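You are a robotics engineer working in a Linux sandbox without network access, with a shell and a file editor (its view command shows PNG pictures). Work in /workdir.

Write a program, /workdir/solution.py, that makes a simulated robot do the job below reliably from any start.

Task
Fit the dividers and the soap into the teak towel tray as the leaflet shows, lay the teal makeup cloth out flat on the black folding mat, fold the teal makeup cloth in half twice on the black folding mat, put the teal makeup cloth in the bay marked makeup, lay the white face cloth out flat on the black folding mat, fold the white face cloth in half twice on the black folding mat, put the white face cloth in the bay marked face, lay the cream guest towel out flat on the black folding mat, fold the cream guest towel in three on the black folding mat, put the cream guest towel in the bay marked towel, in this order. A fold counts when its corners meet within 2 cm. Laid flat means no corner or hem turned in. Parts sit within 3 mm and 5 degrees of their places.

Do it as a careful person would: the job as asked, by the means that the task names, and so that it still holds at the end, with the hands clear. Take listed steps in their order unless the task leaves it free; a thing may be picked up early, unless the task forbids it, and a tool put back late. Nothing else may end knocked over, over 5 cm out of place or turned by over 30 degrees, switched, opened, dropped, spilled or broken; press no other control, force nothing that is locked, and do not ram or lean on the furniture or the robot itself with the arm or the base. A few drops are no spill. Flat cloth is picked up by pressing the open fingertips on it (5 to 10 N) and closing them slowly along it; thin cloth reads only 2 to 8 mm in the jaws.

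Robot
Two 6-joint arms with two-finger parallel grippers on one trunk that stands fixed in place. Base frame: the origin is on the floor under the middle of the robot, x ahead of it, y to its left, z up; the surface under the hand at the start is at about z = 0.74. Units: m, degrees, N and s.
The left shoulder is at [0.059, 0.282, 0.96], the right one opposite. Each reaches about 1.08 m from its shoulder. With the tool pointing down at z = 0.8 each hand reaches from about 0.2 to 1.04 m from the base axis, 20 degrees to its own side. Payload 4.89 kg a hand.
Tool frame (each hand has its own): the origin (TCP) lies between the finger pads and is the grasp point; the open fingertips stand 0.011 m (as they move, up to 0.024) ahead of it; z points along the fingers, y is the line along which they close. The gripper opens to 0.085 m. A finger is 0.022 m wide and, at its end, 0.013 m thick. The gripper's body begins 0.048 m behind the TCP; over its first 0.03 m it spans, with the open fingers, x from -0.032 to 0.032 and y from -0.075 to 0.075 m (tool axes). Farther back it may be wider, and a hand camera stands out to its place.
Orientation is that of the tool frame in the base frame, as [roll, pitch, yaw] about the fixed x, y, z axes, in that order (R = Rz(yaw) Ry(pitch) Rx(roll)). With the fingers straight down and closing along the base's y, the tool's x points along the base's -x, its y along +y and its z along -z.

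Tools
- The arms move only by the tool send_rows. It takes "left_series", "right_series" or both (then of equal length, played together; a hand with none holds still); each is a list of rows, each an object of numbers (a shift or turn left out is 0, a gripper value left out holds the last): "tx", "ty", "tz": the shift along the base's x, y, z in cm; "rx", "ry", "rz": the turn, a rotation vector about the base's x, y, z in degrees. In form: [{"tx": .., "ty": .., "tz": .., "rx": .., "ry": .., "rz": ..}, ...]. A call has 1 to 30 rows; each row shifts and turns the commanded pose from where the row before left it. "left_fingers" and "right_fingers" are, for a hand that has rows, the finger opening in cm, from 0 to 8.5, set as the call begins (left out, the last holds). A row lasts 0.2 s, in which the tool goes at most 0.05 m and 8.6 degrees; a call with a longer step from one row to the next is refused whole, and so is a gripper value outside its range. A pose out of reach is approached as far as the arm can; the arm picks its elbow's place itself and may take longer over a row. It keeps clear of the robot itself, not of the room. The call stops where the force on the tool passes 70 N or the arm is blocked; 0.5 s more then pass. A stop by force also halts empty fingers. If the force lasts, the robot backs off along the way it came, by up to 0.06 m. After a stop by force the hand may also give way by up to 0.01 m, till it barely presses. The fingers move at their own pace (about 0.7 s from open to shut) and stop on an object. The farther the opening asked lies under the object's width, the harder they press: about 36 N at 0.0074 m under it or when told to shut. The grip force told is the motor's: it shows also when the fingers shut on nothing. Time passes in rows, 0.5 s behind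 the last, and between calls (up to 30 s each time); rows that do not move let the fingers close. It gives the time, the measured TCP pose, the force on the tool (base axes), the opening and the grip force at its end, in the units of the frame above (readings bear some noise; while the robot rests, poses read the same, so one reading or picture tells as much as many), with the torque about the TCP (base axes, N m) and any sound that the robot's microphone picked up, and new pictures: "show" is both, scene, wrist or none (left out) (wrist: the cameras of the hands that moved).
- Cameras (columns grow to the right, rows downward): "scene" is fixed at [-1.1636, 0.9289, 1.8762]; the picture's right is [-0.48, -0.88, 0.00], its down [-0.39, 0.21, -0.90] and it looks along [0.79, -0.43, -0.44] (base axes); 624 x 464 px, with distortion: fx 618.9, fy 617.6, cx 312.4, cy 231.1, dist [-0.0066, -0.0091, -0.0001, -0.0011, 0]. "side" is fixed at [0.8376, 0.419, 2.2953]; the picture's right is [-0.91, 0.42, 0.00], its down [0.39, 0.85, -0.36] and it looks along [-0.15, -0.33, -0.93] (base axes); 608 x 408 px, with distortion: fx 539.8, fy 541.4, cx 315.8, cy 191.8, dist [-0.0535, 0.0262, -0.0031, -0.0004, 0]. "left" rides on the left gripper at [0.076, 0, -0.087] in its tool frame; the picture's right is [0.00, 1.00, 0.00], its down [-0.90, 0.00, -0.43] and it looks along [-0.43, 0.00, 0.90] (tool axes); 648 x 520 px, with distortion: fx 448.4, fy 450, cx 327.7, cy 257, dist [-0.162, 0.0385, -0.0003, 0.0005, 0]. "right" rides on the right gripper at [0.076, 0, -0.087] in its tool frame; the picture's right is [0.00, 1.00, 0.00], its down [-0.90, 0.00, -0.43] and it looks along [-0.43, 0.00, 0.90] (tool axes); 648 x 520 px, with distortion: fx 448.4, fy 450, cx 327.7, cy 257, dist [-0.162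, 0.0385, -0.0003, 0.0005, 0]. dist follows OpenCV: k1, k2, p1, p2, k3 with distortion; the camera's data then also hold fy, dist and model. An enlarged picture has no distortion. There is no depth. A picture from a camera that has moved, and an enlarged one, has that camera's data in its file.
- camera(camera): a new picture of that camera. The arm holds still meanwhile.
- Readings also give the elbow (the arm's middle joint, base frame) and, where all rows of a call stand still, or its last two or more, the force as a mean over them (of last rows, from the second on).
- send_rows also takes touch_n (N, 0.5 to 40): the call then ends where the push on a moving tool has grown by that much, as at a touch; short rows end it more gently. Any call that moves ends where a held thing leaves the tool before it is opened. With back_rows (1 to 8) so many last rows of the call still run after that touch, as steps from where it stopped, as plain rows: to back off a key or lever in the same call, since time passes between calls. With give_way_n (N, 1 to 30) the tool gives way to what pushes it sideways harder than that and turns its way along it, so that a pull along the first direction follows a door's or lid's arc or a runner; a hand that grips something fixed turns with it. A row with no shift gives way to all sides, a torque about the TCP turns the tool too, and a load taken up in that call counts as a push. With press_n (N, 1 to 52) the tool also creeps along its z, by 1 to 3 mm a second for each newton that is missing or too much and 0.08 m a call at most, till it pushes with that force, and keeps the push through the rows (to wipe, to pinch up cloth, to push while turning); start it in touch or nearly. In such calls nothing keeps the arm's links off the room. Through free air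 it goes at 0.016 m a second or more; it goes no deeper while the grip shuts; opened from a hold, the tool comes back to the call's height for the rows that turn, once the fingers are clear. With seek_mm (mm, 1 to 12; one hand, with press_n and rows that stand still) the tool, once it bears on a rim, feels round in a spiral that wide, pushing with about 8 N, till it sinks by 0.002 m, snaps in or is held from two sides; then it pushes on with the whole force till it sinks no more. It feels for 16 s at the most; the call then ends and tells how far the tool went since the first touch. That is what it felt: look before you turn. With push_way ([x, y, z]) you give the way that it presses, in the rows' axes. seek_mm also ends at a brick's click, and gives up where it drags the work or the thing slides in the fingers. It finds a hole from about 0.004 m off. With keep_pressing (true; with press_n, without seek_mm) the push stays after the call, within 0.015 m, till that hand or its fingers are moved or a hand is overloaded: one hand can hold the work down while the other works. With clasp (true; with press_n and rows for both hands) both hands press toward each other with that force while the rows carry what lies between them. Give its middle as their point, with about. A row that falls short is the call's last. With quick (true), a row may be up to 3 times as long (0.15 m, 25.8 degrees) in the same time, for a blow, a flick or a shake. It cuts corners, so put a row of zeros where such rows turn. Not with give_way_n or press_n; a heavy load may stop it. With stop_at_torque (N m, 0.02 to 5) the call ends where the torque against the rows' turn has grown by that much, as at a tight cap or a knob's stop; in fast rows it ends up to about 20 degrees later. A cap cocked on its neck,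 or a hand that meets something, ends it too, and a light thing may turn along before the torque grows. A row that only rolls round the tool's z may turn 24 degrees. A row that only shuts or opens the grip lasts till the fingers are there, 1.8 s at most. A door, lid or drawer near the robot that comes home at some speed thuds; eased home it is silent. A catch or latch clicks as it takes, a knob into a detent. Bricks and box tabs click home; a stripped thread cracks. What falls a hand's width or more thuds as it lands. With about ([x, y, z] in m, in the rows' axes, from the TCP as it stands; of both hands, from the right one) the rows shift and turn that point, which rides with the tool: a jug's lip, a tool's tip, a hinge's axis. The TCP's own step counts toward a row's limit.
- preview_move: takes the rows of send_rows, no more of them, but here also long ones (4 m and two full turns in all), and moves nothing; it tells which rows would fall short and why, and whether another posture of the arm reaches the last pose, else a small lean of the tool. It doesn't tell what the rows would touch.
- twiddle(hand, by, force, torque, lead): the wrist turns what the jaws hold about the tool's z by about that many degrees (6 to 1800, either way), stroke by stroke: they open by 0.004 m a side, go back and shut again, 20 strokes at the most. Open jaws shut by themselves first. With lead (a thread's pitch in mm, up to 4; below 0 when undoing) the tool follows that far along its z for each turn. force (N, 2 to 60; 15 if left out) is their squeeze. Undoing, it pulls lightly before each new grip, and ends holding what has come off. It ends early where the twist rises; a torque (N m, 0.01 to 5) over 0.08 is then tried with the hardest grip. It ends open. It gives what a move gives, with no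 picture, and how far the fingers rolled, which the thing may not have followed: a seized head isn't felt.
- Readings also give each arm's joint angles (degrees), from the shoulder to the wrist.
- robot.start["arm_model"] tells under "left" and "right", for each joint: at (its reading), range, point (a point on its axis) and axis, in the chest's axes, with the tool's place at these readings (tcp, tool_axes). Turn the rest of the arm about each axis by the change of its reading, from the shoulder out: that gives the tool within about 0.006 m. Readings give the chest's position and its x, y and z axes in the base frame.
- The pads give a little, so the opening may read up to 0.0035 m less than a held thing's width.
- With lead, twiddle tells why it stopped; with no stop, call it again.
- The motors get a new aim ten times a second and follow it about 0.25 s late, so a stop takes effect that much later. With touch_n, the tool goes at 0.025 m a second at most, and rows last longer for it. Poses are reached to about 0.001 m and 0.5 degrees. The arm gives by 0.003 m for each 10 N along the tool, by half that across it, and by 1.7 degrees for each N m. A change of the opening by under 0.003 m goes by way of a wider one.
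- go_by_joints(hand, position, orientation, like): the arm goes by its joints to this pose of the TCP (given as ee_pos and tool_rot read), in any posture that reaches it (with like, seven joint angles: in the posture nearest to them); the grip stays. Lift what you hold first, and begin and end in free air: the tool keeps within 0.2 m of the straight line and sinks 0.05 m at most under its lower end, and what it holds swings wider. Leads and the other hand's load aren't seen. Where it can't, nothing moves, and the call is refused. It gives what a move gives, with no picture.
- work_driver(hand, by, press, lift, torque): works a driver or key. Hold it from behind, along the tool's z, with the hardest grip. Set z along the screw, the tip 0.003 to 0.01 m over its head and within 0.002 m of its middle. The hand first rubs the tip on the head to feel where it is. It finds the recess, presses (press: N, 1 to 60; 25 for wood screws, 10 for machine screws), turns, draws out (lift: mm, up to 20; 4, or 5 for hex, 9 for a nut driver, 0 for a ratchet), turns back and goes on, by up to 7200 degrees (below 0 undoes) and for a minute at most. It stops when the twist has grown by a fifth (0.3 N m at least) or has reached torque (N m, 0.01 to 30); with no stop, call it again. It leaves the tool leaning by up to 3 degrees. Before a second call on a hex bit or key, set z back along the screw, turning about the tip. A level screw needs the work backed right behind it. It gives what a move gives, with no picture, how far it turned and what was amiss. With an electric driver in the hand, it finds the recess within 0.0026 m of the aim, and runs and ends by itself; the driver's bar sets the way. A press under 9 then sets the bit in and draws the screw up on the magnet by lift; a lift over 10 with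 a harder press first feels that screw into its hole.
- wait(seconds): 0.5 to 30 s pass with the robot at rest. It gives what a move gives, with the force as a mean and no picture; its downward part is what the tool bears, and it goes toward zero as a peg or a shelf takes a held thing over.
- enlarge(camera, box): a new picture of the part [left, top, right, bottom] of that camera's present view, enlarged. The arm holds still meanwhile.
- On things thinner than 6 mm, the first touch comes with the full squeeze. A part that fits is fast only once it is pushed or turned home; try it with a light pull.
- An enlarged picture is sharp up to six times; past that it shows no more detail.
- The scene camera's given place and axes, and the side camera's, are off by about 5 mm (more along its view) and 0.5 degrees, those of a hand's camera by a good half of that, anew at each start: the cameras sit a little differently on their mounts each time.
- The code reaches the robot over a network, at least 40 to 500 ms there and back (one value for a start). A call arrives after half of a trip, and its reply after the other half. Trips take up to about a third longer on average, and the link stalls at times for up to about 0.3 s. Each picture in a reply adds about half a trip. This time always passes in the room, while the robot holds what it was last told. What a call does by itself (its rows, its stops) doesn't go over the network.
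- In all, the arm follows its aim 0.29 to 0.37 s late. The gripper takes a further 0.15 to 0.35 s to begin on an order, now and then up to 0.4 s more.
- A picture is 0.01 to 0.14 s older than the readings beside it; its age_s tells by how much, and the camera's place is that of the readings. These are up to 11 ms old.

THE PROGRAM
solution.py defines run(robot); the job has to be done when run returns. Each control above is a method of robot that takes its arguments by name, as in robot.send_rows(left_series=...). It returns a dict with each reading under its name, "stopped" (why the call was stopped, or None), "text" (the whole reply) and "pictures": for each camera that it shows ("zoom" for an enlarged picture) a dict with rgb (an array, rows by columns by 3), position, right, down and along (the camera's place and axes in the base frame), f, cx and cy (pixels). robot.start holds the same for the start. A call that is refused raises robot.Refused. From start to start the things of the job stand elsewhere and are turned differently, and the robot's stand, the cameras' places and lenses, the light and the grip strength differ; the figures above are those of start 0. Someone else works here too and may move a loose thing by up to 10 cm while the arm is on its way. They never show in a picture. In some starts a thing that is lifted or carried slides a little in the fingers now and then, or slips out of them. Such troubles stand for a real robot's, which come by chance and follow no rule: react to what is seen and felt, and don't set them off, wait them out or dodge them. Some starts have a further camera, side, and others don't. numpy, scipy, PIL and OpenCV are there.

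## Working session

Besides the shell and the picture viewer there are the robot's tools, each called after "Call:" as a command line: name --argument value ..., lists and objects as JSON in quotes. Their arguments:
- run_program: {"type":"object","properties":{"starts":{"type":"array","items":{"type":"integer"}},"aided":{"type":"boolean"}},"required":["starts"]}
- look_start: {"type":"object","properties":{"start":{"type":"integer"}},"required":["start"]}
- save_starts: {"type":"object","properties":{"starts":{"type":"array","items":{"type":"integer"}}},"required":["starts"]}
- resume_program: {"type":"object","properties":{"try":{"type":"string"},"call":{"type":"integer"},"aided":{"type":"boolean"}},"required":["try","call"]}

Start 0 reads:
time_s: 0.0
left_ee_pos: [0.6787, 0.2826, 1.0568]
left_tool_rot: [180.0, 0.0, -180.0]
left_force: [1.2, 0.6, -0.3]
left_torque: [0.01, 0.02, -0.01]
left_grip_width: 0.0851
left_grasp_force: 0.1
left_joint angles: [0.3, 18.2, 0.0, 81.4, 99.6, 90.0, 0.3]
left_elbow: [0.1907, 0.4121, 1.3659]
right_ee_pos: [0.6501, -0.2994, 1.0285]
right_tool_rot: [180.0, 0.0, 180.0]
right_force: [0.5, -0.7, 0.4]
right_torque: [0.0, 0.03, -0.01]
right_grip_width: 0.0856
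right_grasp_force: 0.1
right_joint angles: [-1.3, 14.8, 0.0, 90.1, 104.9, 90.0, -1.3]
right_elbow: [0.1676, -0.4136, 1.3701]
chest position: [-0.0, 0.0001, 0.96]
chest axes: [[1.0, -0.0002, 0.0], [0.0002, 1.0, 0.0], [0.0, 0.0, 1.0]]
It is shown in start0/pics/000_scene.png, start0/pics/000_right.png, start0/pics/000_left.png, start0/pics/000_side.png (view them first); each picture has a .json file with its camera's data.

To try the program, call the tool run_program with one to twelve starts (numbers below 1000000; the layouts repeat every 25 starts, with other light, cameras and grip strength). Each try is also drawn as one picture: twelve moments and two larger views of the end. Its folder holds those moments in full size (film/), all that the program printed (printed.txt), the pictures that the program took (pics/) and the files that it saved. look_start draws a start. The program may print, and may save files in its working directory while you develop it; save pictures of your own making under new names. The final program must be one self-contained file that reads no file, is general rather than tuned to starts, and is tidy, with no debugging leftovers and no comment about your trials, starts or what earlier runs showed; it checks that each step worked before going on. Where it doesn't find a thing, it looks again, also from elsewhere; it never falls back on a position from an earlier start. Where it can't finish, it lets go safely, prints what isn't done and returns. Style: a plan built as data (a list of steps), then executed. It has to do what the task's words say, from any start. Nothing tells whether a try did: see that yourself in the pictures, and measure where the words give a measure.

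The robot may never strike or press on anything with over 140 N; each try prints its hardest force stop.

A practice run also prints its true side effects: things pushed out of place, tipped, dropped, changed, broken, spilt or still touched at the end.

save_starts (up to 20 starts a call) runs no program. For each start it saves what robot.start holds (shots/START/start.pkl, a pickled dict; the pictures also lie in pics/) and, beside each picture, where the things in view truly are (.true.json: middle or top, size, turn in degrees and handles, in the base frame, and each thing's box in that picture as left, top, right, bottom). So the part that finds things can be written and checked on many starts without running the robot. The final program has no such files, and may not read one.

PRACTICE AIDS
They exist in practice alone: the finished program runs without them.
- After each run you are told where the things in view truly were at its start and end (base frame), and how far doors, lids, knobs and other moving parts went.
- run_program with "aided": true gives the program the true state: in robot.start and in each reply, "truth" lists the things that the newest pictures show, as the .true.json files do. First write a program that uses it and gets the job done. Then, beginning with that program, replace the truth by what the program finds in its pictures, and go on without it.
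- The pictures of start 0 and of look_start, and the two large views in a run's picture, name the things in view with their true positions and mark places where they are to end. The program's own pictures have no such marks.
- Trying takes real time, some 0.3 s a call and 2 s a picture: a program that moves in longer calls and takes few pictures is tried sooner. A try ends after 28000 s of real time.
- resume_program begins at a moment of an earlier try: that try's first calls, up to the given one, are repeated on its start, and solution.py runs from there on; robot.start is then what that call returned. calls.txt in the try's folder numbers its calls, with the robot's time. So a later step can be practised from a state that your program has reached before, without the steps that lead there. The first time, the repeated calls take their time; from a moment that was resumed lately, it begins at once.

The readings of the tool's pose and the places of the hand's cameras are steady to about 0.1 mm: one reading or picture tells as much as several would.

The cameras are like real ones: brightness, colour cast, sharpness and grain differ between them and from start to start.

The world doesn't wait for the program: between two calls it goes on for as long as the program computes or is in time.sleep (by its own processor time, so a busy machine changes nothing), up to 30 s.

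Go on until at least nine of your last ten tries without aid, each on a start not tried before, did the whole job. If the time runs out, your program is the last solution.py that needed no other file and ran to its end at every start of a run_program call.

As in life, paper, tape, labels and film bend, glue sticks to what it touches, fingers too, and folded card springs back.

```bash
cd /workdir; ls -laR . | head -50; nproc; free -g; python3 -V; pip list 2>/dev/null
```

```text
.:
total 16
drwxr-xr-x  4 agent agent 4096 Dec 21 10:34 .
drwxr-xr-x 22 root  root  4096 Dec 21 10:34 ..
drwxr-xr-x  2 agent agent 4096 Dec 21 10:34 pics
drwxr-xr-x  3 agent agent 4096 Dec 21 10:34 start0

./pics:
total 8
drwxr-xr-x 2 agent agent 4096 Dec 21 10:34 .
drwxr-xr-x 4 agent agent 4096 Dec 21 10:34 ..

./start0:
total 12
drwxr-xr-x 3 agent agent 4096 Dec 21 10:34 .
drwxr-xr-x 4 agent agent 4096 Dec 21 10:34 ..
drwxr-xr-x 2 agent agent 4096 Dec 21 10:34 pics

./start0/pics:
total 1388
drwxr-xr-x 2 agent agent   4096 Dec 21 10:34 .
drwxr-xr-x 3 agent agent   4096 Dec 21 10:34 ..
-rw-r--r-- 1 agent agent    270 Jan  1  1970 000_left.json
-rw-r--r-- 1 agent agent 347206 Jan  1  1970 000_left.png
-rw-r--r-- 1 agent agent    274 Jan  1  1970 000_right.json
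-rw-r--r-- 1 agent agent 371556 Jan  1  1970 000_right.png
-rw-r--r-- 1 agent agent    280 Jan  1  1970 000_scene.json
-rw-r--r-- 1 agent agent 344177 Jan  1  1970 000_scene.png
-rw-r--r-- 1 agent agent    275 Jan  1  1970 000_side.json
-rw-r--r-- 1 agent agent 324315 Jan  1  1970 000_side.png
2
               total        used        free      shared  buff/cache   available
Mem:               3           0           3           0           0           3
Swap:              0           0           0
Python 3.13.15
```

View /workdir/start0/pics/000_scene.png

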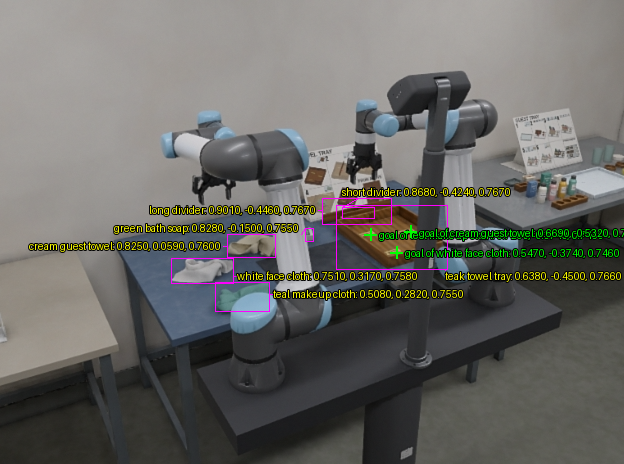

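View /workdir/start0/pics/000_side.png

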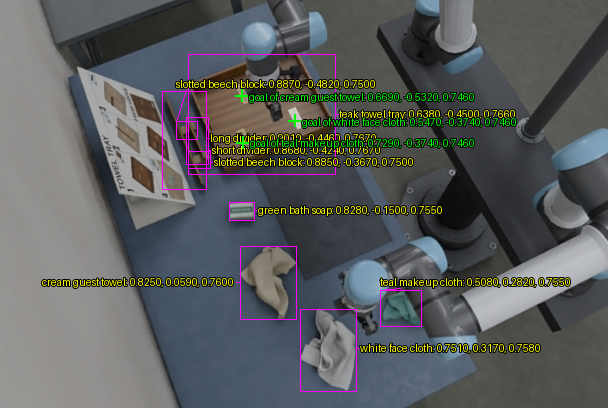

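View /workdir/start0/pics/000_left.png

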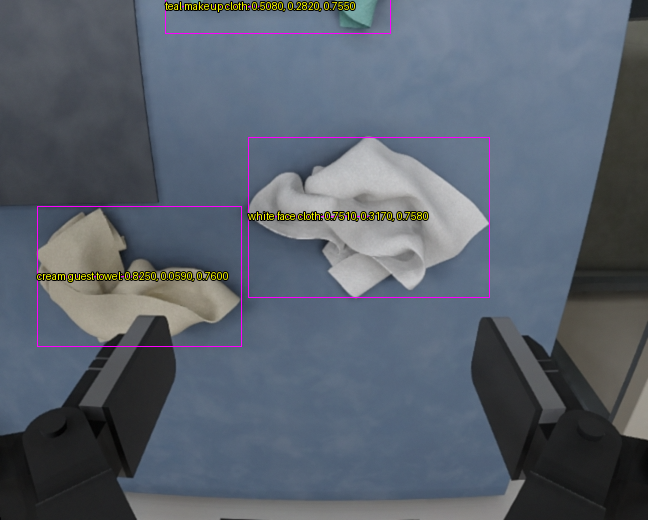

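View /workdir/start0/pics/000_right.png

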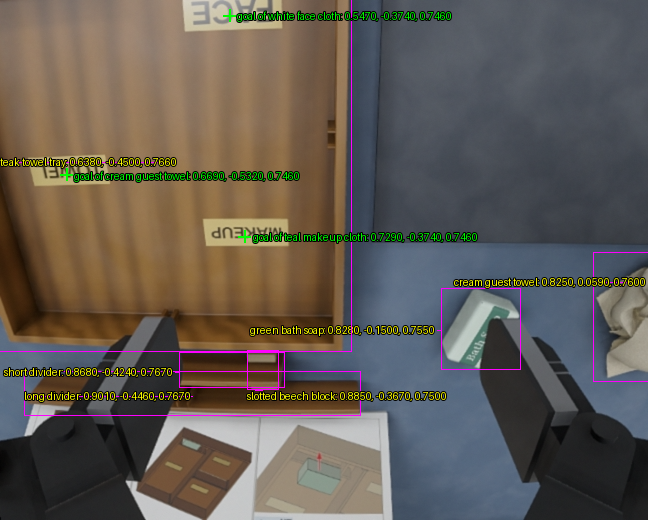

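Call:
save_starts --starts '[0,1,2,3,4,5,6,7,8,9,10,11,12,13,14,15,16,17,18,19]'

```text
shots/0: start.pkl, pics/000_scene.true.json, pics/000_right.true.json, pics/000_left.true.json, pics/000_side.true.json
shots/1: start.pkl, pics/000_scene.true.json, pics/000_right.true.json, pics/000_left.true.json, pics/000_side.true.json
shots/2: start.pkl, pics/000_scene.true.json, pics/000_right.true.json, pics/000_left.true.json, pics/000_side.true.json
shots/3: start.pkl, pics/000_scene.true.json, pics/000_right.true.json, pics/000_left.true.json, pics/000_side.true.json
shots/4: start.pkl, pics/000_scene.true.json, pics/000_right.true.json, pics/000_left.true.json, pics/000_side.true.json
shots/5: start.pkl, pics/000_scene.true.json, pics/000_right.true.json, pics/000_left.true.json
shots/6: start.pkl, pics/000_scene.true.json, pics/000_right.true.json, pics/000_left.true.json, pics/000_side.true.json
shots/7: start.pkl, pics/000_scene.true.json, pics/000_right.true.json, pics/000_left.true.json, pics/000_side.true.json
shots/8: start.pkl, pics/000_scene.true.json, pics/000_right.true.json, pics/000_left.true.json, pics/000_side.true.json
shots/9: start.pkl, pics/000_scene.true.json, pics/000_right.true.json, pics/000_left.true.json, pics/000_side.true.json
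shots/10: start.pkl, pics/000_scene.true.json, pics/000_right.true.json, pics/000_left.true.json, pics/000_side.true.json
shots/11: start.pkl, pics/000_scene.true.json, pics/000_right.true.json, pics/000_left.true.json, pics/000_side.true.json
shots/12: start.pkl, pics/000_scene.true.json, pics/000_right.true.json, pics/000_left.true.json, pics/000_side.true.json
shots/13: start.pkl, pics/000_scene.true.json, pics/000_right.true.json, pics/000_left.true.json, pics/000_side.true.json
shots/14: start.pkl, pics/000_scene.true.json, pics/000_right.true.json, pics/000_left.true.json, pics/000_side.true.json
shots/15: start.pkl, pics/000_scene.true.json, pics/000_right.true.json, pics/000_left.true.json, pics/000_side.true.json
shots/16: start.pkl, pics/000_scene.true.json, pics/000_right.true.json, pics/000_left.true.json, pics/000_side.true.json
shots/17: start.pkl, pics/000_scene.true.json, pics/000_right.true.json, pics/000_left.true.json, pics/000_side.true.json
shots/18: start.pkl, pics/000_scene.true.json, pics/000_right.true.json, pics/000_left.true.json, pics/000_side.true.json
shots/19: start.pkl, pics/000_scene.true.json, pics/000_right.true.json, pics/000_left.true.json, pics/000_side.true.json
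```

```bash
cd /workdir; cat start0/pics/*.json; python3 -c "
import numpy, scipy, cv2, PIL; print(numpy.__version__, scipy.__version__, cv2.__version__, PIL.__version__)
"; python3 -c "
import pkgutil; print([m.name for m in pkgutil.iter_modules() if 'site-packages' in str(m.module_finder)])"; which gcc g++ cc
```

```text
{"position": [0.6025, 0.2822, 1.1431], "right": [0.0003, 1.0, 0.0001], "down": [0.9025, -0.0003, 0.4308], "along": [0.4308, 0.0, -0.9025], "f": 448.4, "cx": 327.7, "cy": 257.0, "fy": 450.0, "dist": [-0.162, 0.0385, -0.0003, 0.0005, 0], "model": "radial", "age_s": 0.099}{"position": [0.5739, -0.2983, 1.1134], "right": [0.0002, 1.0, 0.0005], "down": [0.9027, -0.0004, 0.4305], "along": [0.4305, 0.0003, -0.9027], "f": 448.4, "cx": 327.7, "cy": 257.0, "fy": 450.0, "dist": [-0.162, 0.0385, -0.0003, 0.0005, 0], "model": "radial", "age_s": 0.086}{"position": [-1.1636, 0.9289, 1.8762], "right": [-0.478, -0.8784, 0.0], "down": [-0.3853, 0.2097, -0.8986], "along": [0.7893, -0.4295, -0.4387], "f": 618.9, "cx": 312.4, "cy": 231.1, "fy": 617.6, "dist": [-0.0066, -0.0091, -0.0001, -0.0011, 0], "model": "radial", "age_s": 0.077}{"position": [0.8376, 0.419, 2.2953], "right": [-0.9075, 0.4201, 0.0], "down": [0.392, 0.8468, -0.3595], "along": [-0.151, -0.3262, -0.9332], "f": 539.8, "cx": 315.8, "cy": 191.8, "fy": 541.4, "dist": [-0.0535, 0.0262, -0.0031, -0.0004, 0], "model": "radial", "age_s": 0.082}2.3.5 1.16.1 4.12.0 12.3.0
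['OpenGL', 'PIL', 'absl', 'etils', 'fsspec', 'glfw', 'importlib_resources', 'mujoco', 'numpy', 'scipy', 'typing_extensions', 'zipp']which: no gcc in (/usr/local/sbin:/usr/local/bin:/usr/sbin:/usr/bin:/sbin:/bin)
which: no g++ in (/usr/local/sbin:/usr/local/bin:/usr/sbin:/usr/bin:/sbin:/bin)
which: no cc in (/usr/local/sbin:/usr/local/bin:/usr/sbin:/usr/bin:/sbin:/bin)
```

Call:
save_starts --starts '[20,21,22,23,24]'

```text
shots/20: start.pkl, pics/000_scene.true.json, pics/000_right.true.json, pics/000_left.true.json, pics/000_side.true.json
shots/21: start.pkl, pics/000_scene.true.json, pics/000_right.true.json, pics/000_left.true.json, pics/000_side.true.json
shots/22: start.pkl, pics/000_scene.true.json, pics/000_right.true.json, pics/000_left.true.json, pics/000_side.true.json
shots/23: start.pkl, pics/000_scene.true.json, pics/000_right.true.json, pics/000_left.true.json, pics/000_side.true.json
shots/24: start.pkl, pics/000_scene.true.json, pics/000_right.true.json, pics/000_left.true.json, pics/000_side.true.json
```

```bash
cd /workdir; ls shots/0 shots/0/pics; cat shots/0/pics/000_side.true.json; echo; python3 -c "
import pickle
d=pickle.load(open('shots/0/start.pkl','rb'))
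for k,v in d.items():
    if k=='pictures':
        for c,p in v.items(): print(c,{a:(b if a!='rgb' else b.shape) for a,b in p.items()})
    else: print(k,':',v)
"
```

```text
shots/0:
pics
start.pkl

shots/0/pics:
000_left.json
000_left.png
000_left.true.json
000_right.json
000_right.png
000_right.true.json
000_scene.json
000_scene.png
000_scene.true.json
000_side.json
000_side.png
000_side.true.json
{"time_s": 0.0, "things": [{"name": "long divider", "centre": [0.901, -0.446, 0.767], "size": [0.357, 0.012, 0.046], "yaw": -89.0, "tilt": 0, "foot_top_z": [0.744, 0.79], "box": [162, 91, 206, 189]}, {"name": "short divider", "centre": [0.868, -0.424, 0.767], "size": [0.157, 0.006, 0.046], "yaw": -89.0, "tilt": 0, "foot_top_z": [0.744, 0.79], "box": [186, 117, 208, 164]}, {"name": "green bath soap", "centre": [0.828, -0.15, 0.755], "size": [0.072, 0.046, 0.03], "yaw": 159.0, "tilt": 0, "foot_top_z": [0.74, 0.77], "box": [229, 202, 254, 220]}, {"name": "teal makeup cloth", "centre": [0.508, 0.282, 0.755], "corners": [[0.586, 0.317, 0.753], [0.476, 0.365, 0.755], [0.467, 0.195, 0.749], [0.557, 0.165, 0.742]], "top_z": 0.783, "box": [380, 290, 421, 326]}, {"name": "black folding mat", "top": [0.595, -0.07, 0.743], "size": [0.38, 0.29], "yaw": -90.0}, {"name": "bay marked makeup", "top": [0.729, -0.374, 0.746], "size": [0.158, 0.176], "yaw": -90.0}, {"name": "white face cloth", "centre": [0.751, 0.317, 0.758], "corners": [[0.843, 0.314, 0.741], [0.76, 0.443, 0.741], [0.678, 0.318, 0.744], [0.739, 0.212, 0.756]], "top_z": 0.796, "box": [300, 309, 356, 391]}, {"name": "bay marked face", "top": [0.547, -0.374, 0.746], "size": [0.158, 0.176], "yaw": -90.0}, {"name": "cream guest towel", "centre": [0.825, 0.059, 0.76], "corners": [[0.906, 0.022, 0.745], [0.855, 0.187, 0.741], [0.743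, 0.061, 0.748], [0.8, -0.024, 0.742]], "top_z": 0.794, "box": [240, 246, 296, 319]}, {"name": "bay marked towel", "top": [0.669, -0.532, 0.746], "size": [0.146, 0.296], "yaw": -90.0}, {"name": "teak towel tray", "centre": [0.638, -0.45, 0.766], "size": [0.326, 0.374, 0.052], "yaw": -90.0, "tilt": 0, "foot_top_z": [0.74, 0.792], "box": [188, 54, 335, 174]}, {"name": "slotted beech block", "centre": [0.885, -0.367, 0.75], "size": [0.028, 0.062, 0.02], "yaw": -89.0, "tilt": 0, "foot_top_z": [0.74, 0.76], "box": [188, 151, 210, 168]}, {"name": "slotted beech block", "centre": [0.887, -0.482, 0.75], "size": [0.028, 0.062, 0.02], "yaw": -89.0, "tilt": 0, "foot_top_z": [0.74, 0.76], "box": [176, 121, 197, 139]}]}
stopped : None
text : time_s: 0.0
left_ee_pos: [0.6787, 0.2826, 1.0568]
left_tool_rot: [180.0, 0.0, -180.0]
left_force: [1.2, 0.6, -0.3]
left_torque: [0.01, 0.02, -0.01]
left_grip_width: 0.0851
left_grasp_force: 0.1
left_joint angles: [0.3, 18.2, 0.0, 81.4, 99.6, 90.0, 0.3]
left_elbow: [0.1907, 0.4121, 1.3659]
right_ee_pos: [0.6501, -0.2994, 1.0285]
right_tool_rot: [180.0, 0.0, 180.0]
right_force: [0.5, -0.7, 0.4]
right_torque: [0.0, 0.03, -0.01]
right_grip_width: 0.0856
right_grasp_force: 0.1
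right_joint angles: [-1.3, 14.8, 0.0, 90.1, 104.9, 90.0, -1.3]
right_elbow: [0.1676, -0.4136, 1.3701]
chest position: [-0.0, 0.0001, 0.96]
chest axes: [[1.0, -0.0002, 0.0], [0.0002, 1.0, 0.0], [0.0, 0.0, 1.0]]
time_s : 0.0
left_ee_pos : [0.6787, 0.2826, 1.0568]
left_tool_rot : [180.0, 0.0, -180.0]
left_force : [1.2, 0.6, -0.3]
left_torque : [0.01, 0.02, -0.01]
left_grip_width : 0.0851
left_grasp_force : 0.1
left_joint angles : [0.3, 18.2, 0.0, 81.4, 99.6, 90.0, 0.3]
left_elbow : [0.1907, 0.4121, 1.3659]
right_ee_pos : [0.6501, -0.2994, 1.0285]
right_tool_rot : [180.0, 0.0, 180.0]
right_force : [0.5, -0.7, 0.4]
right_torque : [0.0, 0.03, -0.01]
right_grip_width : 0.0856
right_grasp_force : 0.1
right_joint angles : [-1.3, 14.8, 0.0, 90.1, 104.9, 90.0, -1.3]
right_elbow : [0.1676, -0.4136, 1.3701]
chest position : [-0.0, 0.0001, 0.96]
chest axes : [[1.0, -0.0002, 0.0], [0.0002, 1.0, 0.0], [0.0, 0.0, 1.0]]
scene {'position': array([-1.1636,  0.9289,  1.8762]), 'right': array([-0.478 , -0.8784,  0.    ]), 'down': array([-0.3853,  0.2097, -0.8986]), 'along': array([ 0.7893, -0.4295, -0.4387]), 'f': 618.9, 'cx': 312.4, 'cy': 231.1, 'fy': 617.6, 'dist': array([-0.0066, -0.0091, -0.0001, -0.0011,  0.    ]), 'model': 'radial', 'age_s': 0.077, 'rgb': (464, 624, 3)}
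right {'position': array([ 0.5739, -0.2983,  1.1134]), 'right': array([2.e-04, 1.e+00, 5.e-04]), 'down': array([ 9.027e-01, -4.000e-04,  4.305e-01]), 'along': array([ 4.305e-01,  3.000e-04, -9.027e-01]), 'f': 448.4, 'cx': 327.7, 'cy': 257.0, 'fy': 450.0, 'dist': array([-0.162 ,  0.0385, -0.0003,  0.0005,  0.    ]), 'model': 'radial', 'age_s': 0.086, 'rgb': (520, 648, 3)}
left {'position': array([0.6025, 0.2822, 1.1431]), 'right': array([3.e-04, 1.e+00, 1.e-04]), 'down': array([ 9.025e-01, -3.000e-04,  4.308e-01]), 'along': array([ 0.4308,  0.    , -0.9025]), 'f': 448.4, 'cx': 327.7, 'cy': 257.0, 'fy': 450.0, 'dist': array([-0.162 ,  0.0385, -0.0003,  0.0005,  0.    ]), 'model': 'radial', 'age_s': 0.099, 'rgb': (520, 648, 3)}
side {'position': array([0.8376, 0.419 , 2.2953]), 'right': array([-0.9075,  0.4201,  0.    ]), 'down': array([ 0.392 ,  0.8468, -0.3595]), 'along': array([-0.151 , -0.3262, -0.9332]), 'f': 539.8, 'cx': 315.8, 'cy': 191.8, 'fy': 541.4, 'dist': array([-0.0535,  0.0262, -0.0031, -0.0004,  0.    ]), 'model': 'radial', 'age_s': 0.082, 'rgb': (408, 608, 3)}
arm_model : {'left': {'at': [0.29, 18.18, 0.0, 81.38, 99.57, 89.98, 0.28], 'range': [[-170.0, 170.0], [-95.0, 112.0], [0.0, 0.0], [2.0, 164.0], [-66.0, 273.0], [-170.0, 170.0], [-175.0, 175.0]], 'point': [[0.06, 0.42, 0.0], [0.0593, 0.282, 0.0], [0.0593, 0.282, 0.0], [0.1926, 0.4123, 0.4038], [0.5791, 0.4104, 0.3387], [0.5785, 0.2834, 0.3387], [0.6785, 0.2828, 0.2387]], 'axis': [[0.0, 0.0, -1.0], [0.0051, 1.0, 0.0], [0.0, 0.0, 0.0], [0.0051, 1.0, 0.0], [-0.0051, -1.0, 0.0], [1.0, -0.0051, 0.0002], [-0.0002, 0.0003, 1.0]], 'slides': [False, False, False, False, False, False, False], 'tcp': [0.6785, 0.2828, 0.0967], 'tool_axes': [[-1.0, 0.0001, -0.0002], [0.0001, 1.0, -0.0003], [0.0002, -0.0003, -1.0]]},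 'right': {'at': [-1.27, 14.77, 0.0, 90.09, 104.87, 90.01, -1.26], 'range': [[-170.0, 170.0], [-95.0, 112.0], [0.0, 0.0], [2.0, 164.0], [-66.0, 273.0], [-170.0, 170.0], [-175.0, 175.0]], 'point': [[0.06, -0.42, 0.0], [0.0631, -0.282, 0.0], [0.0631, -0.282, 0.0], [0.1685, -0.4154, 0.4109], [0.5473, -0.4238, 0.3104], [0.5501, -0.2969, 0.3104], [0.6501, -0.2991, 0.2104]], 'axis': [[0.0, 0.0, 1.0], [0.0222, 0.9998, 0.0], [0.0, 0.0, 0.0], [0.0222, 0.9998, 0.0], [-0.0222, -0.9998, 0.0], [-0.9998, 0.0222, -0.0001], [0.0001, -0.0001, -1.0]], 'slides': [False, False, False, False, False, False, False], 'tcp': [0.6501, -0.2991, 0.0683], 'tool_axes': [[-1.0, 0.0002, -0.0001], [0.0002, 1.0, -0.0001], [0.0001, -0.0001, -1.0]]}}
```

```bash
cd /workdir; mkdir -p tools v; cat > tools/summ.py <<'E'
import json,glob,pickle,numpy as np
for s in range(25):
    T={}
    for f in glob.glob(f'shots/{s}/pics/*.true.json'):
        for t in json.load(open(f))['things']:
            T[t['name']+(str(t.get('centre')) if 'block' in t['name'] else '')]=t
    d=pickle.load(open(f'shots/{s}/start.pkl','rb'))
    print('==',s,list(d['pictures']),d['left_ee_pos'],d['right_ee_pos'])
    o=[]
    for k in sorted(T):
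        t=T[k]
        if 'block' in k: continue
        p=t.get('centre',t.get('top'))
        o.append(f"{k.replace('bay marked','bay')[:14]} {p[0]:.3f},{p[1]:.3f}"+(f" {t['size']} {t['yaw']:.0f}" if 'size' in t else ''))
    if s<8: print('  '+' | '.join(o))
E
python3 tools/summ.py
python3 -c "
from PIL import Image
import os
ims=[Image.open(f'shots/{s}/pics/000_side.png').resize((480,330)) if os.path.exists(f'shots/{s}/pics/000_side.png') else Image.open(f'shots/{s}/pics/000_scene.png').resize((480,330)) for s in range(12)]
W=Image.new('RGB',(480*4,330*3))
for i,m in enumerate(ims): W.paste(m,(i%4*480,i//4*330))
W.save('v/a.png')
"
```

```text
== 0 ['scene', 'right', 'left', 'side'] [0.6787, 0.2826, 1.0568] [0.6501, -0.2994, 1.0285]
  bay face 0.547,-0.374 [0.158, 0.176] -90 | bay makeup 0.729,-0.374 [0.158, 0.176] -90 | bay towel 0.669,-0.532 [0.146, 0.296] -90 | black folding  0.595,-0.070 [0.38, 0.29] -90 | cream guest to 0.825,0.059 | green bath soa 0.828,-0.150 [0.072, 0.046, 0.03] 159 | long divider 0.901,-0.446 [0.357, 0.012, 0.046] -89 | short divider 0.868,-0.424 [0.157, 0.006, 0.046] -89 | teak towel tra 0.638,-0.450 [0.326, 0.374, 0.052] -90 | teal makeup cl 0.508,0.282 | white face clo 0.751,0.317
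== 1 ['scene', 'right', 'left', 'side'] [0.4752, 0.5417, 1.0515] [0.4432, -0.4768, 1.0245]
  bay towel 0.719,-0.182 [0.146, 0.296] -90 | black folding  0.645,0.280 [0.38, 0.29] -90 | cream guest to 0.880,0.415 | green bath soa 0.877,0.241 [0.072, 0.046, 0.03] 9 | long divider 0.947,-0.036 [0.357, 0.012, 0.046] -84 | short divider 0.912,-0.017 [0.157, 0.006, 0.046] -84 | teal makeup cl 0.594,0.628 | white face clo 0.841,0.695
== 2 ['scene', 'right', 'left', 'side'] [0.5552, 0.0765, 1.0806] [0.6145, -0.4316, 1.0484]
  bay face 0.597,-0.524 [0.158, 0.176] -90 | bay makeup 0.779,-0.524 [0.158, 0.176] -90 | bay towel 0.719,-0.682 [0.146, 0.296] -90 | black folding  0.645,-0.220 [0.38, 0.29] -90 | cream guest to 0.932,-0.119 | green bath soa 0.867,-0.261 [0.072, 0.046, 0.03] -63 | long divider 0.968,-0.569 [0.357, 0.012, 0.046] -79 | short divider 0.932,-0.554 [0.157, 0.006, 0.046] -79 | teak towel tra 0.688,-0.600 [0.326, 0.374, 0.052] -90 | teal makeup cl 0.553,0.125 | white face clo 0.806,0.230
== 3 ['scene', 'right', 'left', 'side'] [0.5151, 0.2211, 1.0548] [0.4016, -0.5922, 1.0577]
  bay face 0.547,-0.274 [0.158, 0.176] -90 | bay makeup 0.729,-0.274 [0.158, 0.176] -90 | bay towel 0.669,-0.432 [0.146, 0.296] -90 | black folding  0.595,0.030 [0.38, 0.29] -90 | cream guest to 0.896,0.097 | green bath soa 0.834,-0.032 [0.072, 0.046, 0.03] 99 | long divider 0.898,-0.253 [0.357, 0.012, 0.046] -85 | short divider 0.864,-0.234 [0.157, 0.006, 0.046] -85 | teal makeup cl 0.535,0.361 | white face clo 0.764,0.385
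== 4 ['scene', 'right', 'left', 'side'] [0.5834, 0.2133, 1.017] [0.3771, -0.6353, 1.0882]
  bay face 0.597,-0.374 [0.158, 0.176] -90 | bay makeup 0.779,-0.374 [0.158, 0.176] -90 | bay towel 0.719,-0.532 [0.146, 0.296] -90 | black folding  0.645,-0.070 [0.38, 0.29] -90 | cream guest to 0.924,0.012 | green bath soa 0.916,-0.094 [0.072, 0.046, 0.03] -21 | long divider 0.959,-0.332 [0.357, 0.012, 0.046] -95 | short divider 0.928,-0.307 [0.157, 0.006, 0.046] -95 | teal makeup cl 0.650,0.279 | white face clo 0.827,0.335
== 5 ['scene', 'right', 'left'] [0.6335, 0.2205, 1.0058] [0.5927, -0.2768, 1.0926]
  bay face 0.597,-0.374 [0.158, 0.176] -90 | bay makeup 0.779,-0.374 [0.158, 0.176] -90 | bay towel 0.719,-0.532 [0.146, 0.296] -90 | black folding  0.645,-0.070 [0.38, 0.29] -90 | cream guest to 0.962,0.061 | green bath soa 0.941,-0.179 [0.072, 0.046, 0.03] -55 | long divider 0.942,-0.426 [0.357, 0.012, 0.046] -87 | short divider 0.908,-0.405 [0.157, 0.006, 0.046] -87 | teak towel tra 0.688,-0.450 [0.326, 0.374, 0.052] -90 | teal makeup cl 0.570,0.258 | white face clo 0.771,0.346
== 6 ['scene', 'right', 'left', 'side'] [0.6763, 0.3187, 1.0413] [0.5736, -0.2006, 1.0883]
  bay face 0.597,-0.274 [0.158, 0.176] -90 | bay makeup 0.779,-0.274 [0.158, 0.176] -90 | bay towel 0.719,-0.432 [0.146, 0.296] -90 | black folding  0.645,0.030 [0.38, 0.29] -90 | cream guest to 0.955,0.130 | green bath soa 0.877,-0.075 [0.072, 0.046, 0.03] -100 | long divider 0.944,-0.377 [0.357, 0.012, 0.046] -94 | short divider 0.913,-0.352 [0.157, 0.006, 0.046] -94 | teak towel tra 0.688,-0.350 [0.326, 0.374, 0.052] -90 | teal makeup cl 0.617,0.408 | white face clo 0.805,0.369
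== 7 ['scene', 'right', 'left', 'side'] [0.5823, 0.2533, 1.0883] [0.6283, -0.2707, 0.9951]
  bay face 0.497,-0.324 [0.158, 0.176] -90 | bay makeup 0.679,-0.324 [0.158, 0.176] -90 | bay towel 0.619,-0.482 [0.146, 0.296] -90 | black folding  0.545,-0.020 [0.38, 0.29] -90 | cream guest to 0.834,0.099 | green bath soa 0.826,-0.032 [0.072, 0.046, 0.03] 64 | leaflet 1.020,-0.419 [0.42, 0.193, 0.265] -90 | long divider 0.872,-0.356 [0.357, 0.012, 0.046] -84 | short divider 0.837,-0.337 [0.157, 0.006, 0.046] -84 | teak towel tra 0.588,-0.400 [0.326, 0.374, 0.052] -90 | teal makeup cl 0.482,0.301 | white face clo 0.743,0.357
== 8 ['scene', 'right', 'left', 'side'] [0.5819, 0.2147, 1.0267] [0.3794, -0.6436, 1.0894]
== 9 ['scene', 'right', 'left', 'side'] [0.4854, 0.3529, 1.0806] [0.6937, -0.2478, 1.0094]
== 10 ['scene', 'right', 'left', 'side'] [0.6201, 0.2789, 0.9994] [0.5314, -0.2744, 1.0168]
== 11 ['scene', 'right', 'left', 'side'] [0.5455, 0.1296, 1.0184] [0.6286, -0.3246, 1.0184]
== 12 ['scene', 'right', 'left', 'side'] [0.6885, 0.3517, 1.0506] [0.6904, -0.3577, 1.0091]
== 13 ['scene', 'right', 'left', 'side'] [0.6022, 0.1774, 1.0267] [0.4142, -0.6178, 1.0437]
== 14 ['scene', 'right', 'left', 'side'] [0.5367, 0.1612, 1.0169] [0.3558, -0.676, 1.0623]
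== 15 ['scene', 'right', 'left', 'side'] [0.6007, 0.101, 1.0542] [0.4922, -0.3605, 1.0914]
== 16 ['scene', 'right', 'left', 'side'] [0.551, 0.1016, 0.9992] [0.4929, -0.33, 1.0859]
== 17 ['scene', 'right', 'left', 'side'] [0.6605, 0.396, 0.9838] [0.4087, -0.5928, 1.0193]
== 18 ['scene', 'right', 'left', 'side'] [0.6349, 0.3096, 1.0372] [0.4155, -0.5924, 1.034]
== 19 ['scene', 'right', 'left', 'side'] [0.5603, 0.2631, 0.994] [0.4088, -0.5717, 1.0923]
== 20 ['scene', 'right', 'left', 'side'] [0.6394, 0.2303, 1.0924] [0.5859, -0.253, 1.0446]
== 21 ['scene', 'right', 'left', 'side'] [0.6721, 0.3361, 1.0477] [0.3867, -0.6178, 1.0487]
== 22 ['scene', 'right', 'left', 'side'] [0.5547, 0.3167, 0.9991] [0.5385, -0.1551, 1.0121]
== 23 ['scene', 'right', 'left', 'side'] [0.5423, 0.1421, 1.0452] [0.618, -0.4038, 1.0454]
== 24 ['scene', 'right', 'left', 'side'] [0.6637, 0.2812, 1.074] [0.5831, -0.2684, 1.0388]
```

View /workdir/v/a.png

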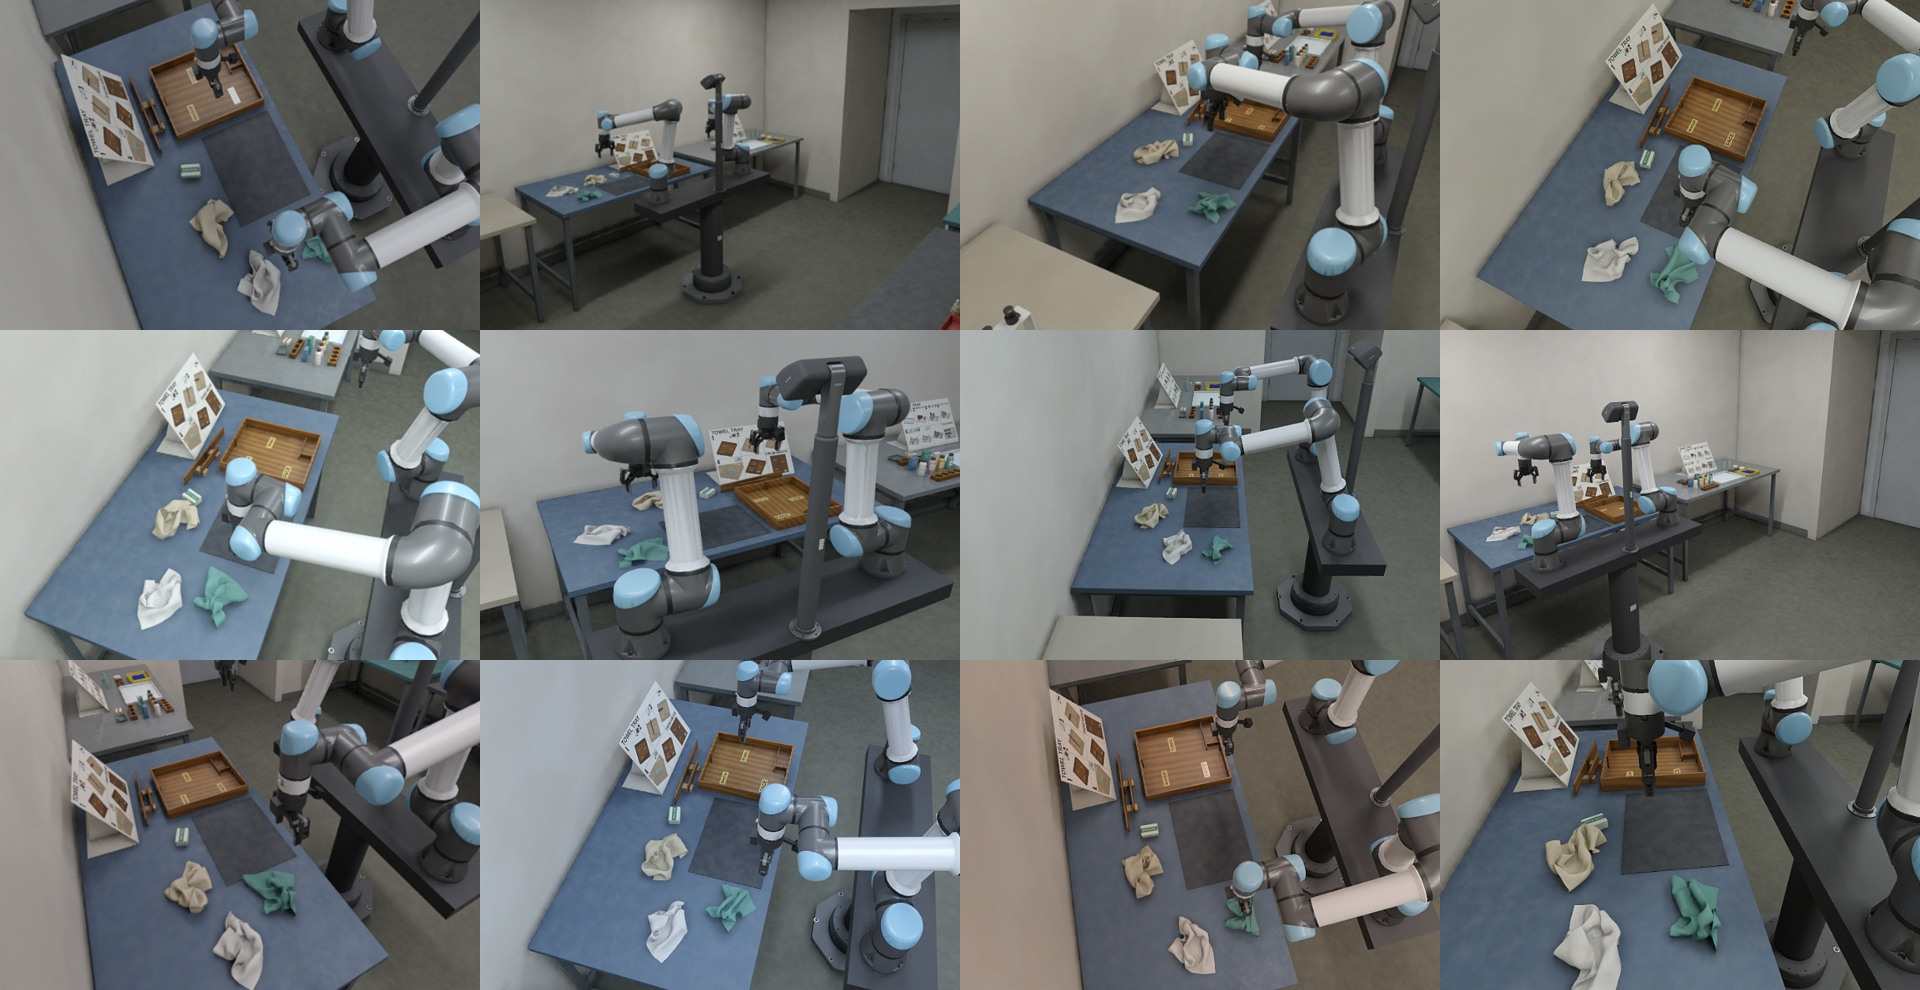

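```bash
cd /workdir; cat > tools/summ.py <<'E'
import json,glob,pickle,numpy as np
for s in range(25):
    T={}
    for f in glob.glob(f'shots/{s}/pics/*.true.json'):
        for t in json.load(open(f))['things']:
            T[t['name']]=t
    m=np.array(T['black folding mat']['top']) if 'black folding mat' in T else None
    def r(n):
        if n not in T: return '      -      '
        p=np.array(T[n].get('centre',T[n].get('top')))-m
        return f"{p[0]:+.2f},{p[1]:+.2f}"+(f"/{T[n]['yaw']:.0f}" if 'yaw' in T[n] else '')
    if m is None: print(s,'nomat'); continue
    print(s,m,T['black folding mat']['yaw'],*[r(n) for n in ['teak towel tray','long divider','green bath soap','teal makeup cloth','white face cloth','cream guest towel','leaflet']])
E
python3 tools/summ.py
cat > solution.py <<'E'
import numpy as np
from PIL import Image
def run(robot):
    print(robot.start.get('truth'))
    r=robot.go_by_joints(hand='right',position=[0.72,-0.45,1.0],orientation=[180,-45,180])
    print(r['text'])
    r=robot.camera(camera='right')
    print(r['text'])
    r=robot.go_by_joints(hand='right',position=[0.80,-0.45,0.95],orientation=[180,45,180])
    print(r['text'])
    r=robot.camera(camera='right')
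    r=robot.enlarge(camera='right',box=[100,0,548,330])
    print({k:v for k,v in r['pictures']['zoom'].items() if k!='rgb'},r['pictures']['zoom']['rgb'].shape)
    r=robot.go_by_joints(hand='right',position=[0.60,-0.45,1.05],orientation=[180,-25,180])
    r=robot.camera(camera='right')
E
```

```text
0 [ 0.595 -0.07   0.743] -90.0 +0.04,-0.38/-90 +0.31,-0.38/-89 +0.23,-0.08/159 -0.09,+0.35 +0.16,+0.39 +0.23,+0.13       -      
1 [0.645 0.28  0.743] -90.0       -       +0.30,-0.32/-84 +0.23,-0.04/9 -0.05,+0.35 +0.20,+0.41 +0.23,+0.13       -      
2 [ 0.645 -0.22   0.743] -90.0 +0.04,-0.38/-90 +0.32,-0.35/-79 +0.22,-0.04/-63 -0.09,+0.34 +0.16,+0.45 +0.29,+0.10       -      
3 [0.595 0.03  0.743] -90.0       -       +0.30,-0.28/-85 +0.24,-0.06/99 -0.06,+0.33 +0.17,+0.35 +0.30,+0.07       -      
4 [ 0.645 -0.07   0.743] -90.0       -       +0.31,-0.26/-95 +0.27,-0.02/-21 +0.01,+0.35 +0.18,+0.41 +0.28,+0.08       -      
5 [ 0.645 -0.07   0.743] -90.0 +0.04,-0.38/-90 +0.30,-0.36/-87 +0.30,-0.11/-55 -0.08,+0.33 +0.13,+0.42 +0.32,+0.13       -      
6 [0.645 0.03  0.743] -90.0 +0.04,-0.38/-90 +0.30,-0.41/-94 +0.23,-0.10/-100 -0.03,+0.38 +0.16,+0.34 +0.31,+0.10       -      
7 [ 0.545 -0.02   0.743] -90.0 +0.04,-0.38/-90 +0.33,-0.34/-84 +0.28,-0.01/64 -0.06,+0.32 +0.20,+0.38 +0.29,+0.12 +0.47,-0.40/-90
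8 [ 0.595 -0.07   0.743] -90.0       -       +0.31,-0.39/-95 +0.21,-0.08/-113 +0.01,+0.29 +0.19,+0.40 +0.26,+0.15       -      
9 [0.645 0.08  0.743] -90.0 +0.04,-0.38/-90 +0.30,-0.28/-88 +0.28,-0.04/105 -0.05,+0.30 +0.14,+0.41 +0.26,+0.14       -      
10 [ 0.645 -0.02   0.743] -90.0 +0.04,-0.38/-90 +0.32,-0.28/-92 +0.24,-0.08/-3 -0.05,+0.35 +0.17,+0.39 +0.30,+0.07       -      
11 [ 0.495 -0.07   0.743] -90.0 +0.04,-0.38/-90 +0.30,-0.38/-96 +0.23,-0.02/26 -0.03,+0.34 +0.20,+0.39 +0.27,+0.10 +0.46,-0.47/-87
12 [ 0.645 -0.02   0.743] -90.0 +0.04,-0.38/-90 +0.36,-0.29/-91 +0.24,-0.06/15 -0.02,+0.35 +0.19,+0.41 +0.28,+0.13       -      
13 [ 0.645 -0.02   0.743] -90.0       -       +0.32,-0.38/-88 +0.28,-0.05/-51 -0.10,+0.30 +0.16,+0.40 +0.23,+0.08       -      
14 [ 0.695 -0.17   0.743] -90.0       -       +0.29,-0.34/-89 +0.24,-0.08/-87 -0.04,+0.39 +0.17,+0.33 +0.26,+0.06       -      
15 [ 0.645 -0.12   0.743] -90.0 +0.04,-0.38/-90 +0.35,-0.44/-91 +0.26,-0.12/96 -0.05,+0.30 +0.15,+0.38 +0.28,+0.11       -      
16 [ 0.645 -0.12   0.743] -90.0 +0.04,-0.38/-90 +0.30,-0.30/-97 +0.22,-0.04/-25 -0.09,+0.35 +0.17,+0.43 +0.27,+0.12       -      
17 nomat
18 [0.595 0.03  0.743] -90.0 +0.04,-0.38/-90 +0.30,-0.36/-90 +0.27,-0.04/43 -0.03,+0.35 +0.20,+0.44 +0.31,+0.14       -      
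19 [0.645 0.08  0.743] -90.0       -       +0.32,-0.29/-88 +0.21,-0.04/-180 -0.06,+0.32 +0.18,+0.37 +0.28,+0.12       -      
20 [ 0.645 -0.02   0.743] -90.0 +0.04,-0.38/-90 +0.30,-0.36/-95 +0.29,-0.03/-87 -0.08,+0.29 +0.14,+0.40 +0.24,+0.15       -      
21 [ 0.645 -0.02   0.743] -90.0       -       +0.30,-0.28/-86 +0.19,-0.15/102 -0.09,+0.33 +0.14,+0.41 +0.24,+0.15       -      
22 [0.645 0.08  0.743] -90.0 +0.04,-0.38/-90 +0.31,-0.24/-94 +0.22,-0.05/-33 -0.05,+0.32 +0.19,+0.39 +0.27,+0.09       -      
23 [ 0.595 -0.07   0.743] -90.0 +0.04,-0.38/-90 +0.31,-0.39/-91 +0.24,-0.12/79 -0.08,+0.31 +0.18,+0.41 +0.29,+0.10       -      
24 [0.545 0.03  0.743] -90.0 +0.04,-0.38/-90 +0.31,-0.37/-90 +0.24,-0.06/161 -0.09,+0.30 +0.17,+0.40 +0.29,+0.09       -      
```

Call:
run_program --starts '[0]' --aided true

```text
start 0: the program ran to its end; ended at 9 s after 7 calls; force stops 0; side effects: none; picture: runs/003_start0/film.png
truly, at the start (base frame, m): long divider middle [0.901, -0.446, 0.767], turned -89.0 degrees; short divider middle [0.868, -0.424, 0.767], turned -89.0 degrees; green bath soap middle [0.828, -0.15, 0.755], turned 159.0 degrees; teal makeup cloth middle [0.508, 0.282, 0.755]; black folding mat top [0.595, -0.07, 0.743], turned -90.0 degrees; bay marked makeup top [0.729, -0.374, 0.746], turned -90.0 degrees; white face cloth middle [0.751, 0.317, 0.758]; bay marked face top [0.547, -0.374, 0.746], turned -90.0 degrees; cream guest towel middle [0.825, 0.059, 0.76]; bay marked towel top [0.669, -0.532, 0.746], turned -90.0 degrees; teak towel tray middle [0.638, -0.45, 0.766], turned -90.0 degrees; slotted beech block middle [0.885, -0.367, 0.75], turned -89.0 degrees; slotted beech block middle [0.887, -0.482, 0.75], turned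 -89.0 degrees
truly, at the end (base frame, m): long divider middle [0.901, -0.446, 0.767], turned -89.0 degrees; short divider middle [0.868, -0.424, 0.767], turned -89.0 degrees; green bath soap middle [0.828, -0.15, 0.755], turned 159.0 degrees; teal makeup cloth middle [0.508, 0.282, 0.755]; black folding mat top [0.595, -0.07, 0.743], turned -90.0 degrees; bay marked makeup top [0.729, -0.374, 0.746], turned -90.0 degrees; white face cloth middle [0.751, 0.317, 0.758]; bay marked face top [0.547, -0.374, 0.746], turned -90.0 degrees; cream guest towel middle [0.825, 0.059, 0.76]; bay marked towel top [0.669, -0.532, 0.746], turned -90.0 degrees; teak towel tray middle [0.638, -0.45, 0.766], turned -90.0 degrees; slotted beech block middle [0.887, -0.482, 0.75], turned -89.0 degrees; slotted beech block middle [0.885, -0.367, 0.75], turned -89.0 degrees
, 0.212, 0.756]], 'top_z': 0.796}, {'name': 'bay marked face', 'top': [0.547, -0.374, 0.746], 'size': [0.158, 0.176], 'yaw': -90.0}, {'name': 'cream guest towel', 'centre': [0.825, 0.059, 0.76], 'corners': [[0.906, 0.022, 0.745], [0.855, 0.187, 0.741], [0.743, 0.061, 0.748], [0.8, -0.024, 0.742]], 'top_z': 0.794}, {'name': 'bay marked towel', 'top': [0.669, -0.532, 0.746], 'size': [0.146, 0.296], 'yaw': -90.0}, {'name': 'teak towel tray', 'centre': [0.638, -0.45, 0.766], 'size': [0.326, 0.374, 0.052], 'yaw': -90.0, 'tilt': 0, 'foot_top_z': [0.74, 0.792]}, {'name': 'slotted beech block', 'centre': [0.885, -0.367, 0.75], 'size': [0.028, 0.062, 0.02], 'yaw': -89.0, 'tilt': 0, 'foot_top_z': [0.74, 0.76]}, {'name': 'slotted beech block', 'centre': [0.887, -0.482, 0.75], 'size': [0.028, 0.062, 0.02], 'yaw': -89.0, 'tilt': 0, 'foot_top_z': [0.74, 0.76]}]
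time_s: 2.3
left_ee_pos: [0.6787, 0.2825, 1.0568]
left_tool_rot: [180.0, 0.0, -180.0]
left_force: [0.1, 0.7, -0.2]
left_torque: [0.01, 0.0, 0.01]
left_grip_width: 0.0851
left_grasp_force: 0.0
left_joint angles: [0.3, 18.2, 0.0, 81.4, 99.6, 90.0, 0.3]
left_elbow: [0.1907, 0.4121, 1.3659]
right_ee_pos: [0.7205, -0.4502, 0.9998]
right_tool_rot: [-179.7, -44.8, 179.7]
right_force: [-1.1, -0.8, 0.7]
right_torque: [-0.02, 0.01, 0.0]
right_grip_width: 0.0856
right_grasp_force: 0.0
right_joint angles: [-11.3, 58.3, 0.0, 23.3, 37.3, 98.0, -7.9]
right_elbow: [0.4147, -0.4847, 1.183]
chest position: [-0.0, 0.0001, 0.96]
chest axes: [[1.0, 0.0, 0.0], [0.0, 1.0, 0.0], [0.0, 0.0, 1.0]]
taken
time_s: 6.1
left_ee_pos: [0.6787, 0.2826, 1.0567]
left_tool_rot: [180.0, 0.0, -180.0]
left_force: [-0.5, 0.1, 0.8]
left_torque: [0.04, 0.0, -0.01]
left_grip_width: 0.0851
left_grasp_force: 0.1
left_joint angles: [0.3, 18.2, 0.0, 81.4, 99.6, 90.0, 0.3]
left_elbow: [0.1907, 0.4121, 1.3659]
right_ee_pos: [0.7997, -0.45, 0.9497]
right_tool_rot: [-179.9, 45.0, 179.8]
right_force: [0.1, -0.2, -0.1]
right_torque: [-0.03, -0.01, -0.02]
right_grip_width: 0.0856
right_grasp_force: 0.1
right_joint angles: [-16.6, 29.1, 0.0, 106.5, 179.4, 78.6, -11.7]
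right_elbow: [0.2608, -0.4727, 1.3311]
chest position: [-0.0, 0.0001, 0.96]
chest axes: [[1.0, -0.0001, 0.0], [0.0001, 1.0, 0.0], [0.0, 0.0, 1.0]]
{'position': array([ 0.6845, -0.4489,  0.9554]), 'right': array([ 0.0042,  1.    , -0.001 ]), 'down': array([ 3.335e-01, -5.000e-04,  9.428e-01]), 'along': array([ 0.9428, -0.0044, -0.3335]), 'f': 587.4, 'cx': 330.2, 'cy': 395.3, 'age_s': 0.086} (520, 648, 3)
```

```bash
cd /workdir; ls runs/003_start0 runs/003_start0/pics runs/003_start0/film; cat runs/003_start0/calls.txt; python3 -c "
from PIL import Image
import glob
fs=sorted(glob.glob('runs/003_start0/pics/*.png'))
fs=[f for f in fs if not '000' in f.split('/')[-1]]
print(fs)
W=Image.new('RGB',(648*2,520*2))
for i,f in enumerate(fs[:4]): W.paste(Image.open(f),(i%2*648,i//2*520))
W.save('v/a.png')
"
```

```text
runs/003_start0:
calls.txt
film
film.png
pics
printed.txt
solution.py

runs/003_start0/film:
00_0s.png
01_0s.png
02_0s.png
03_6s.png
04_6s.png
05_6s.png
06_6s.png
07_6s.png
08_6s.png
09_9s.png
10_9s.png
11_9s.png

runs/003_start0/pics:
000_left.json
000_left.png
000_right.json
000_right.png
000_scene.json
000_scene.png
000_side.json
000_side.png
002_right.json
002_right.png
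005_right.json
005_right.png
006_zoom.json
006_zoom.png
008_right.json
008_right.png
1 2.3 s go_by_joints
2 2.4 s camera
3 6.1 s go_by_joints
4 6.2 s camera
5 6.3 s enlarge
6 9.3 s go_by_joints
7 9.4 s camera
['runs/003_start0/pics/002_right.png', 'runs/003_start0/pics/005_right.png', 'runs/003_start0/pics/006_zoom.png', 'runs/003_start0/pics/008_right.png']
```

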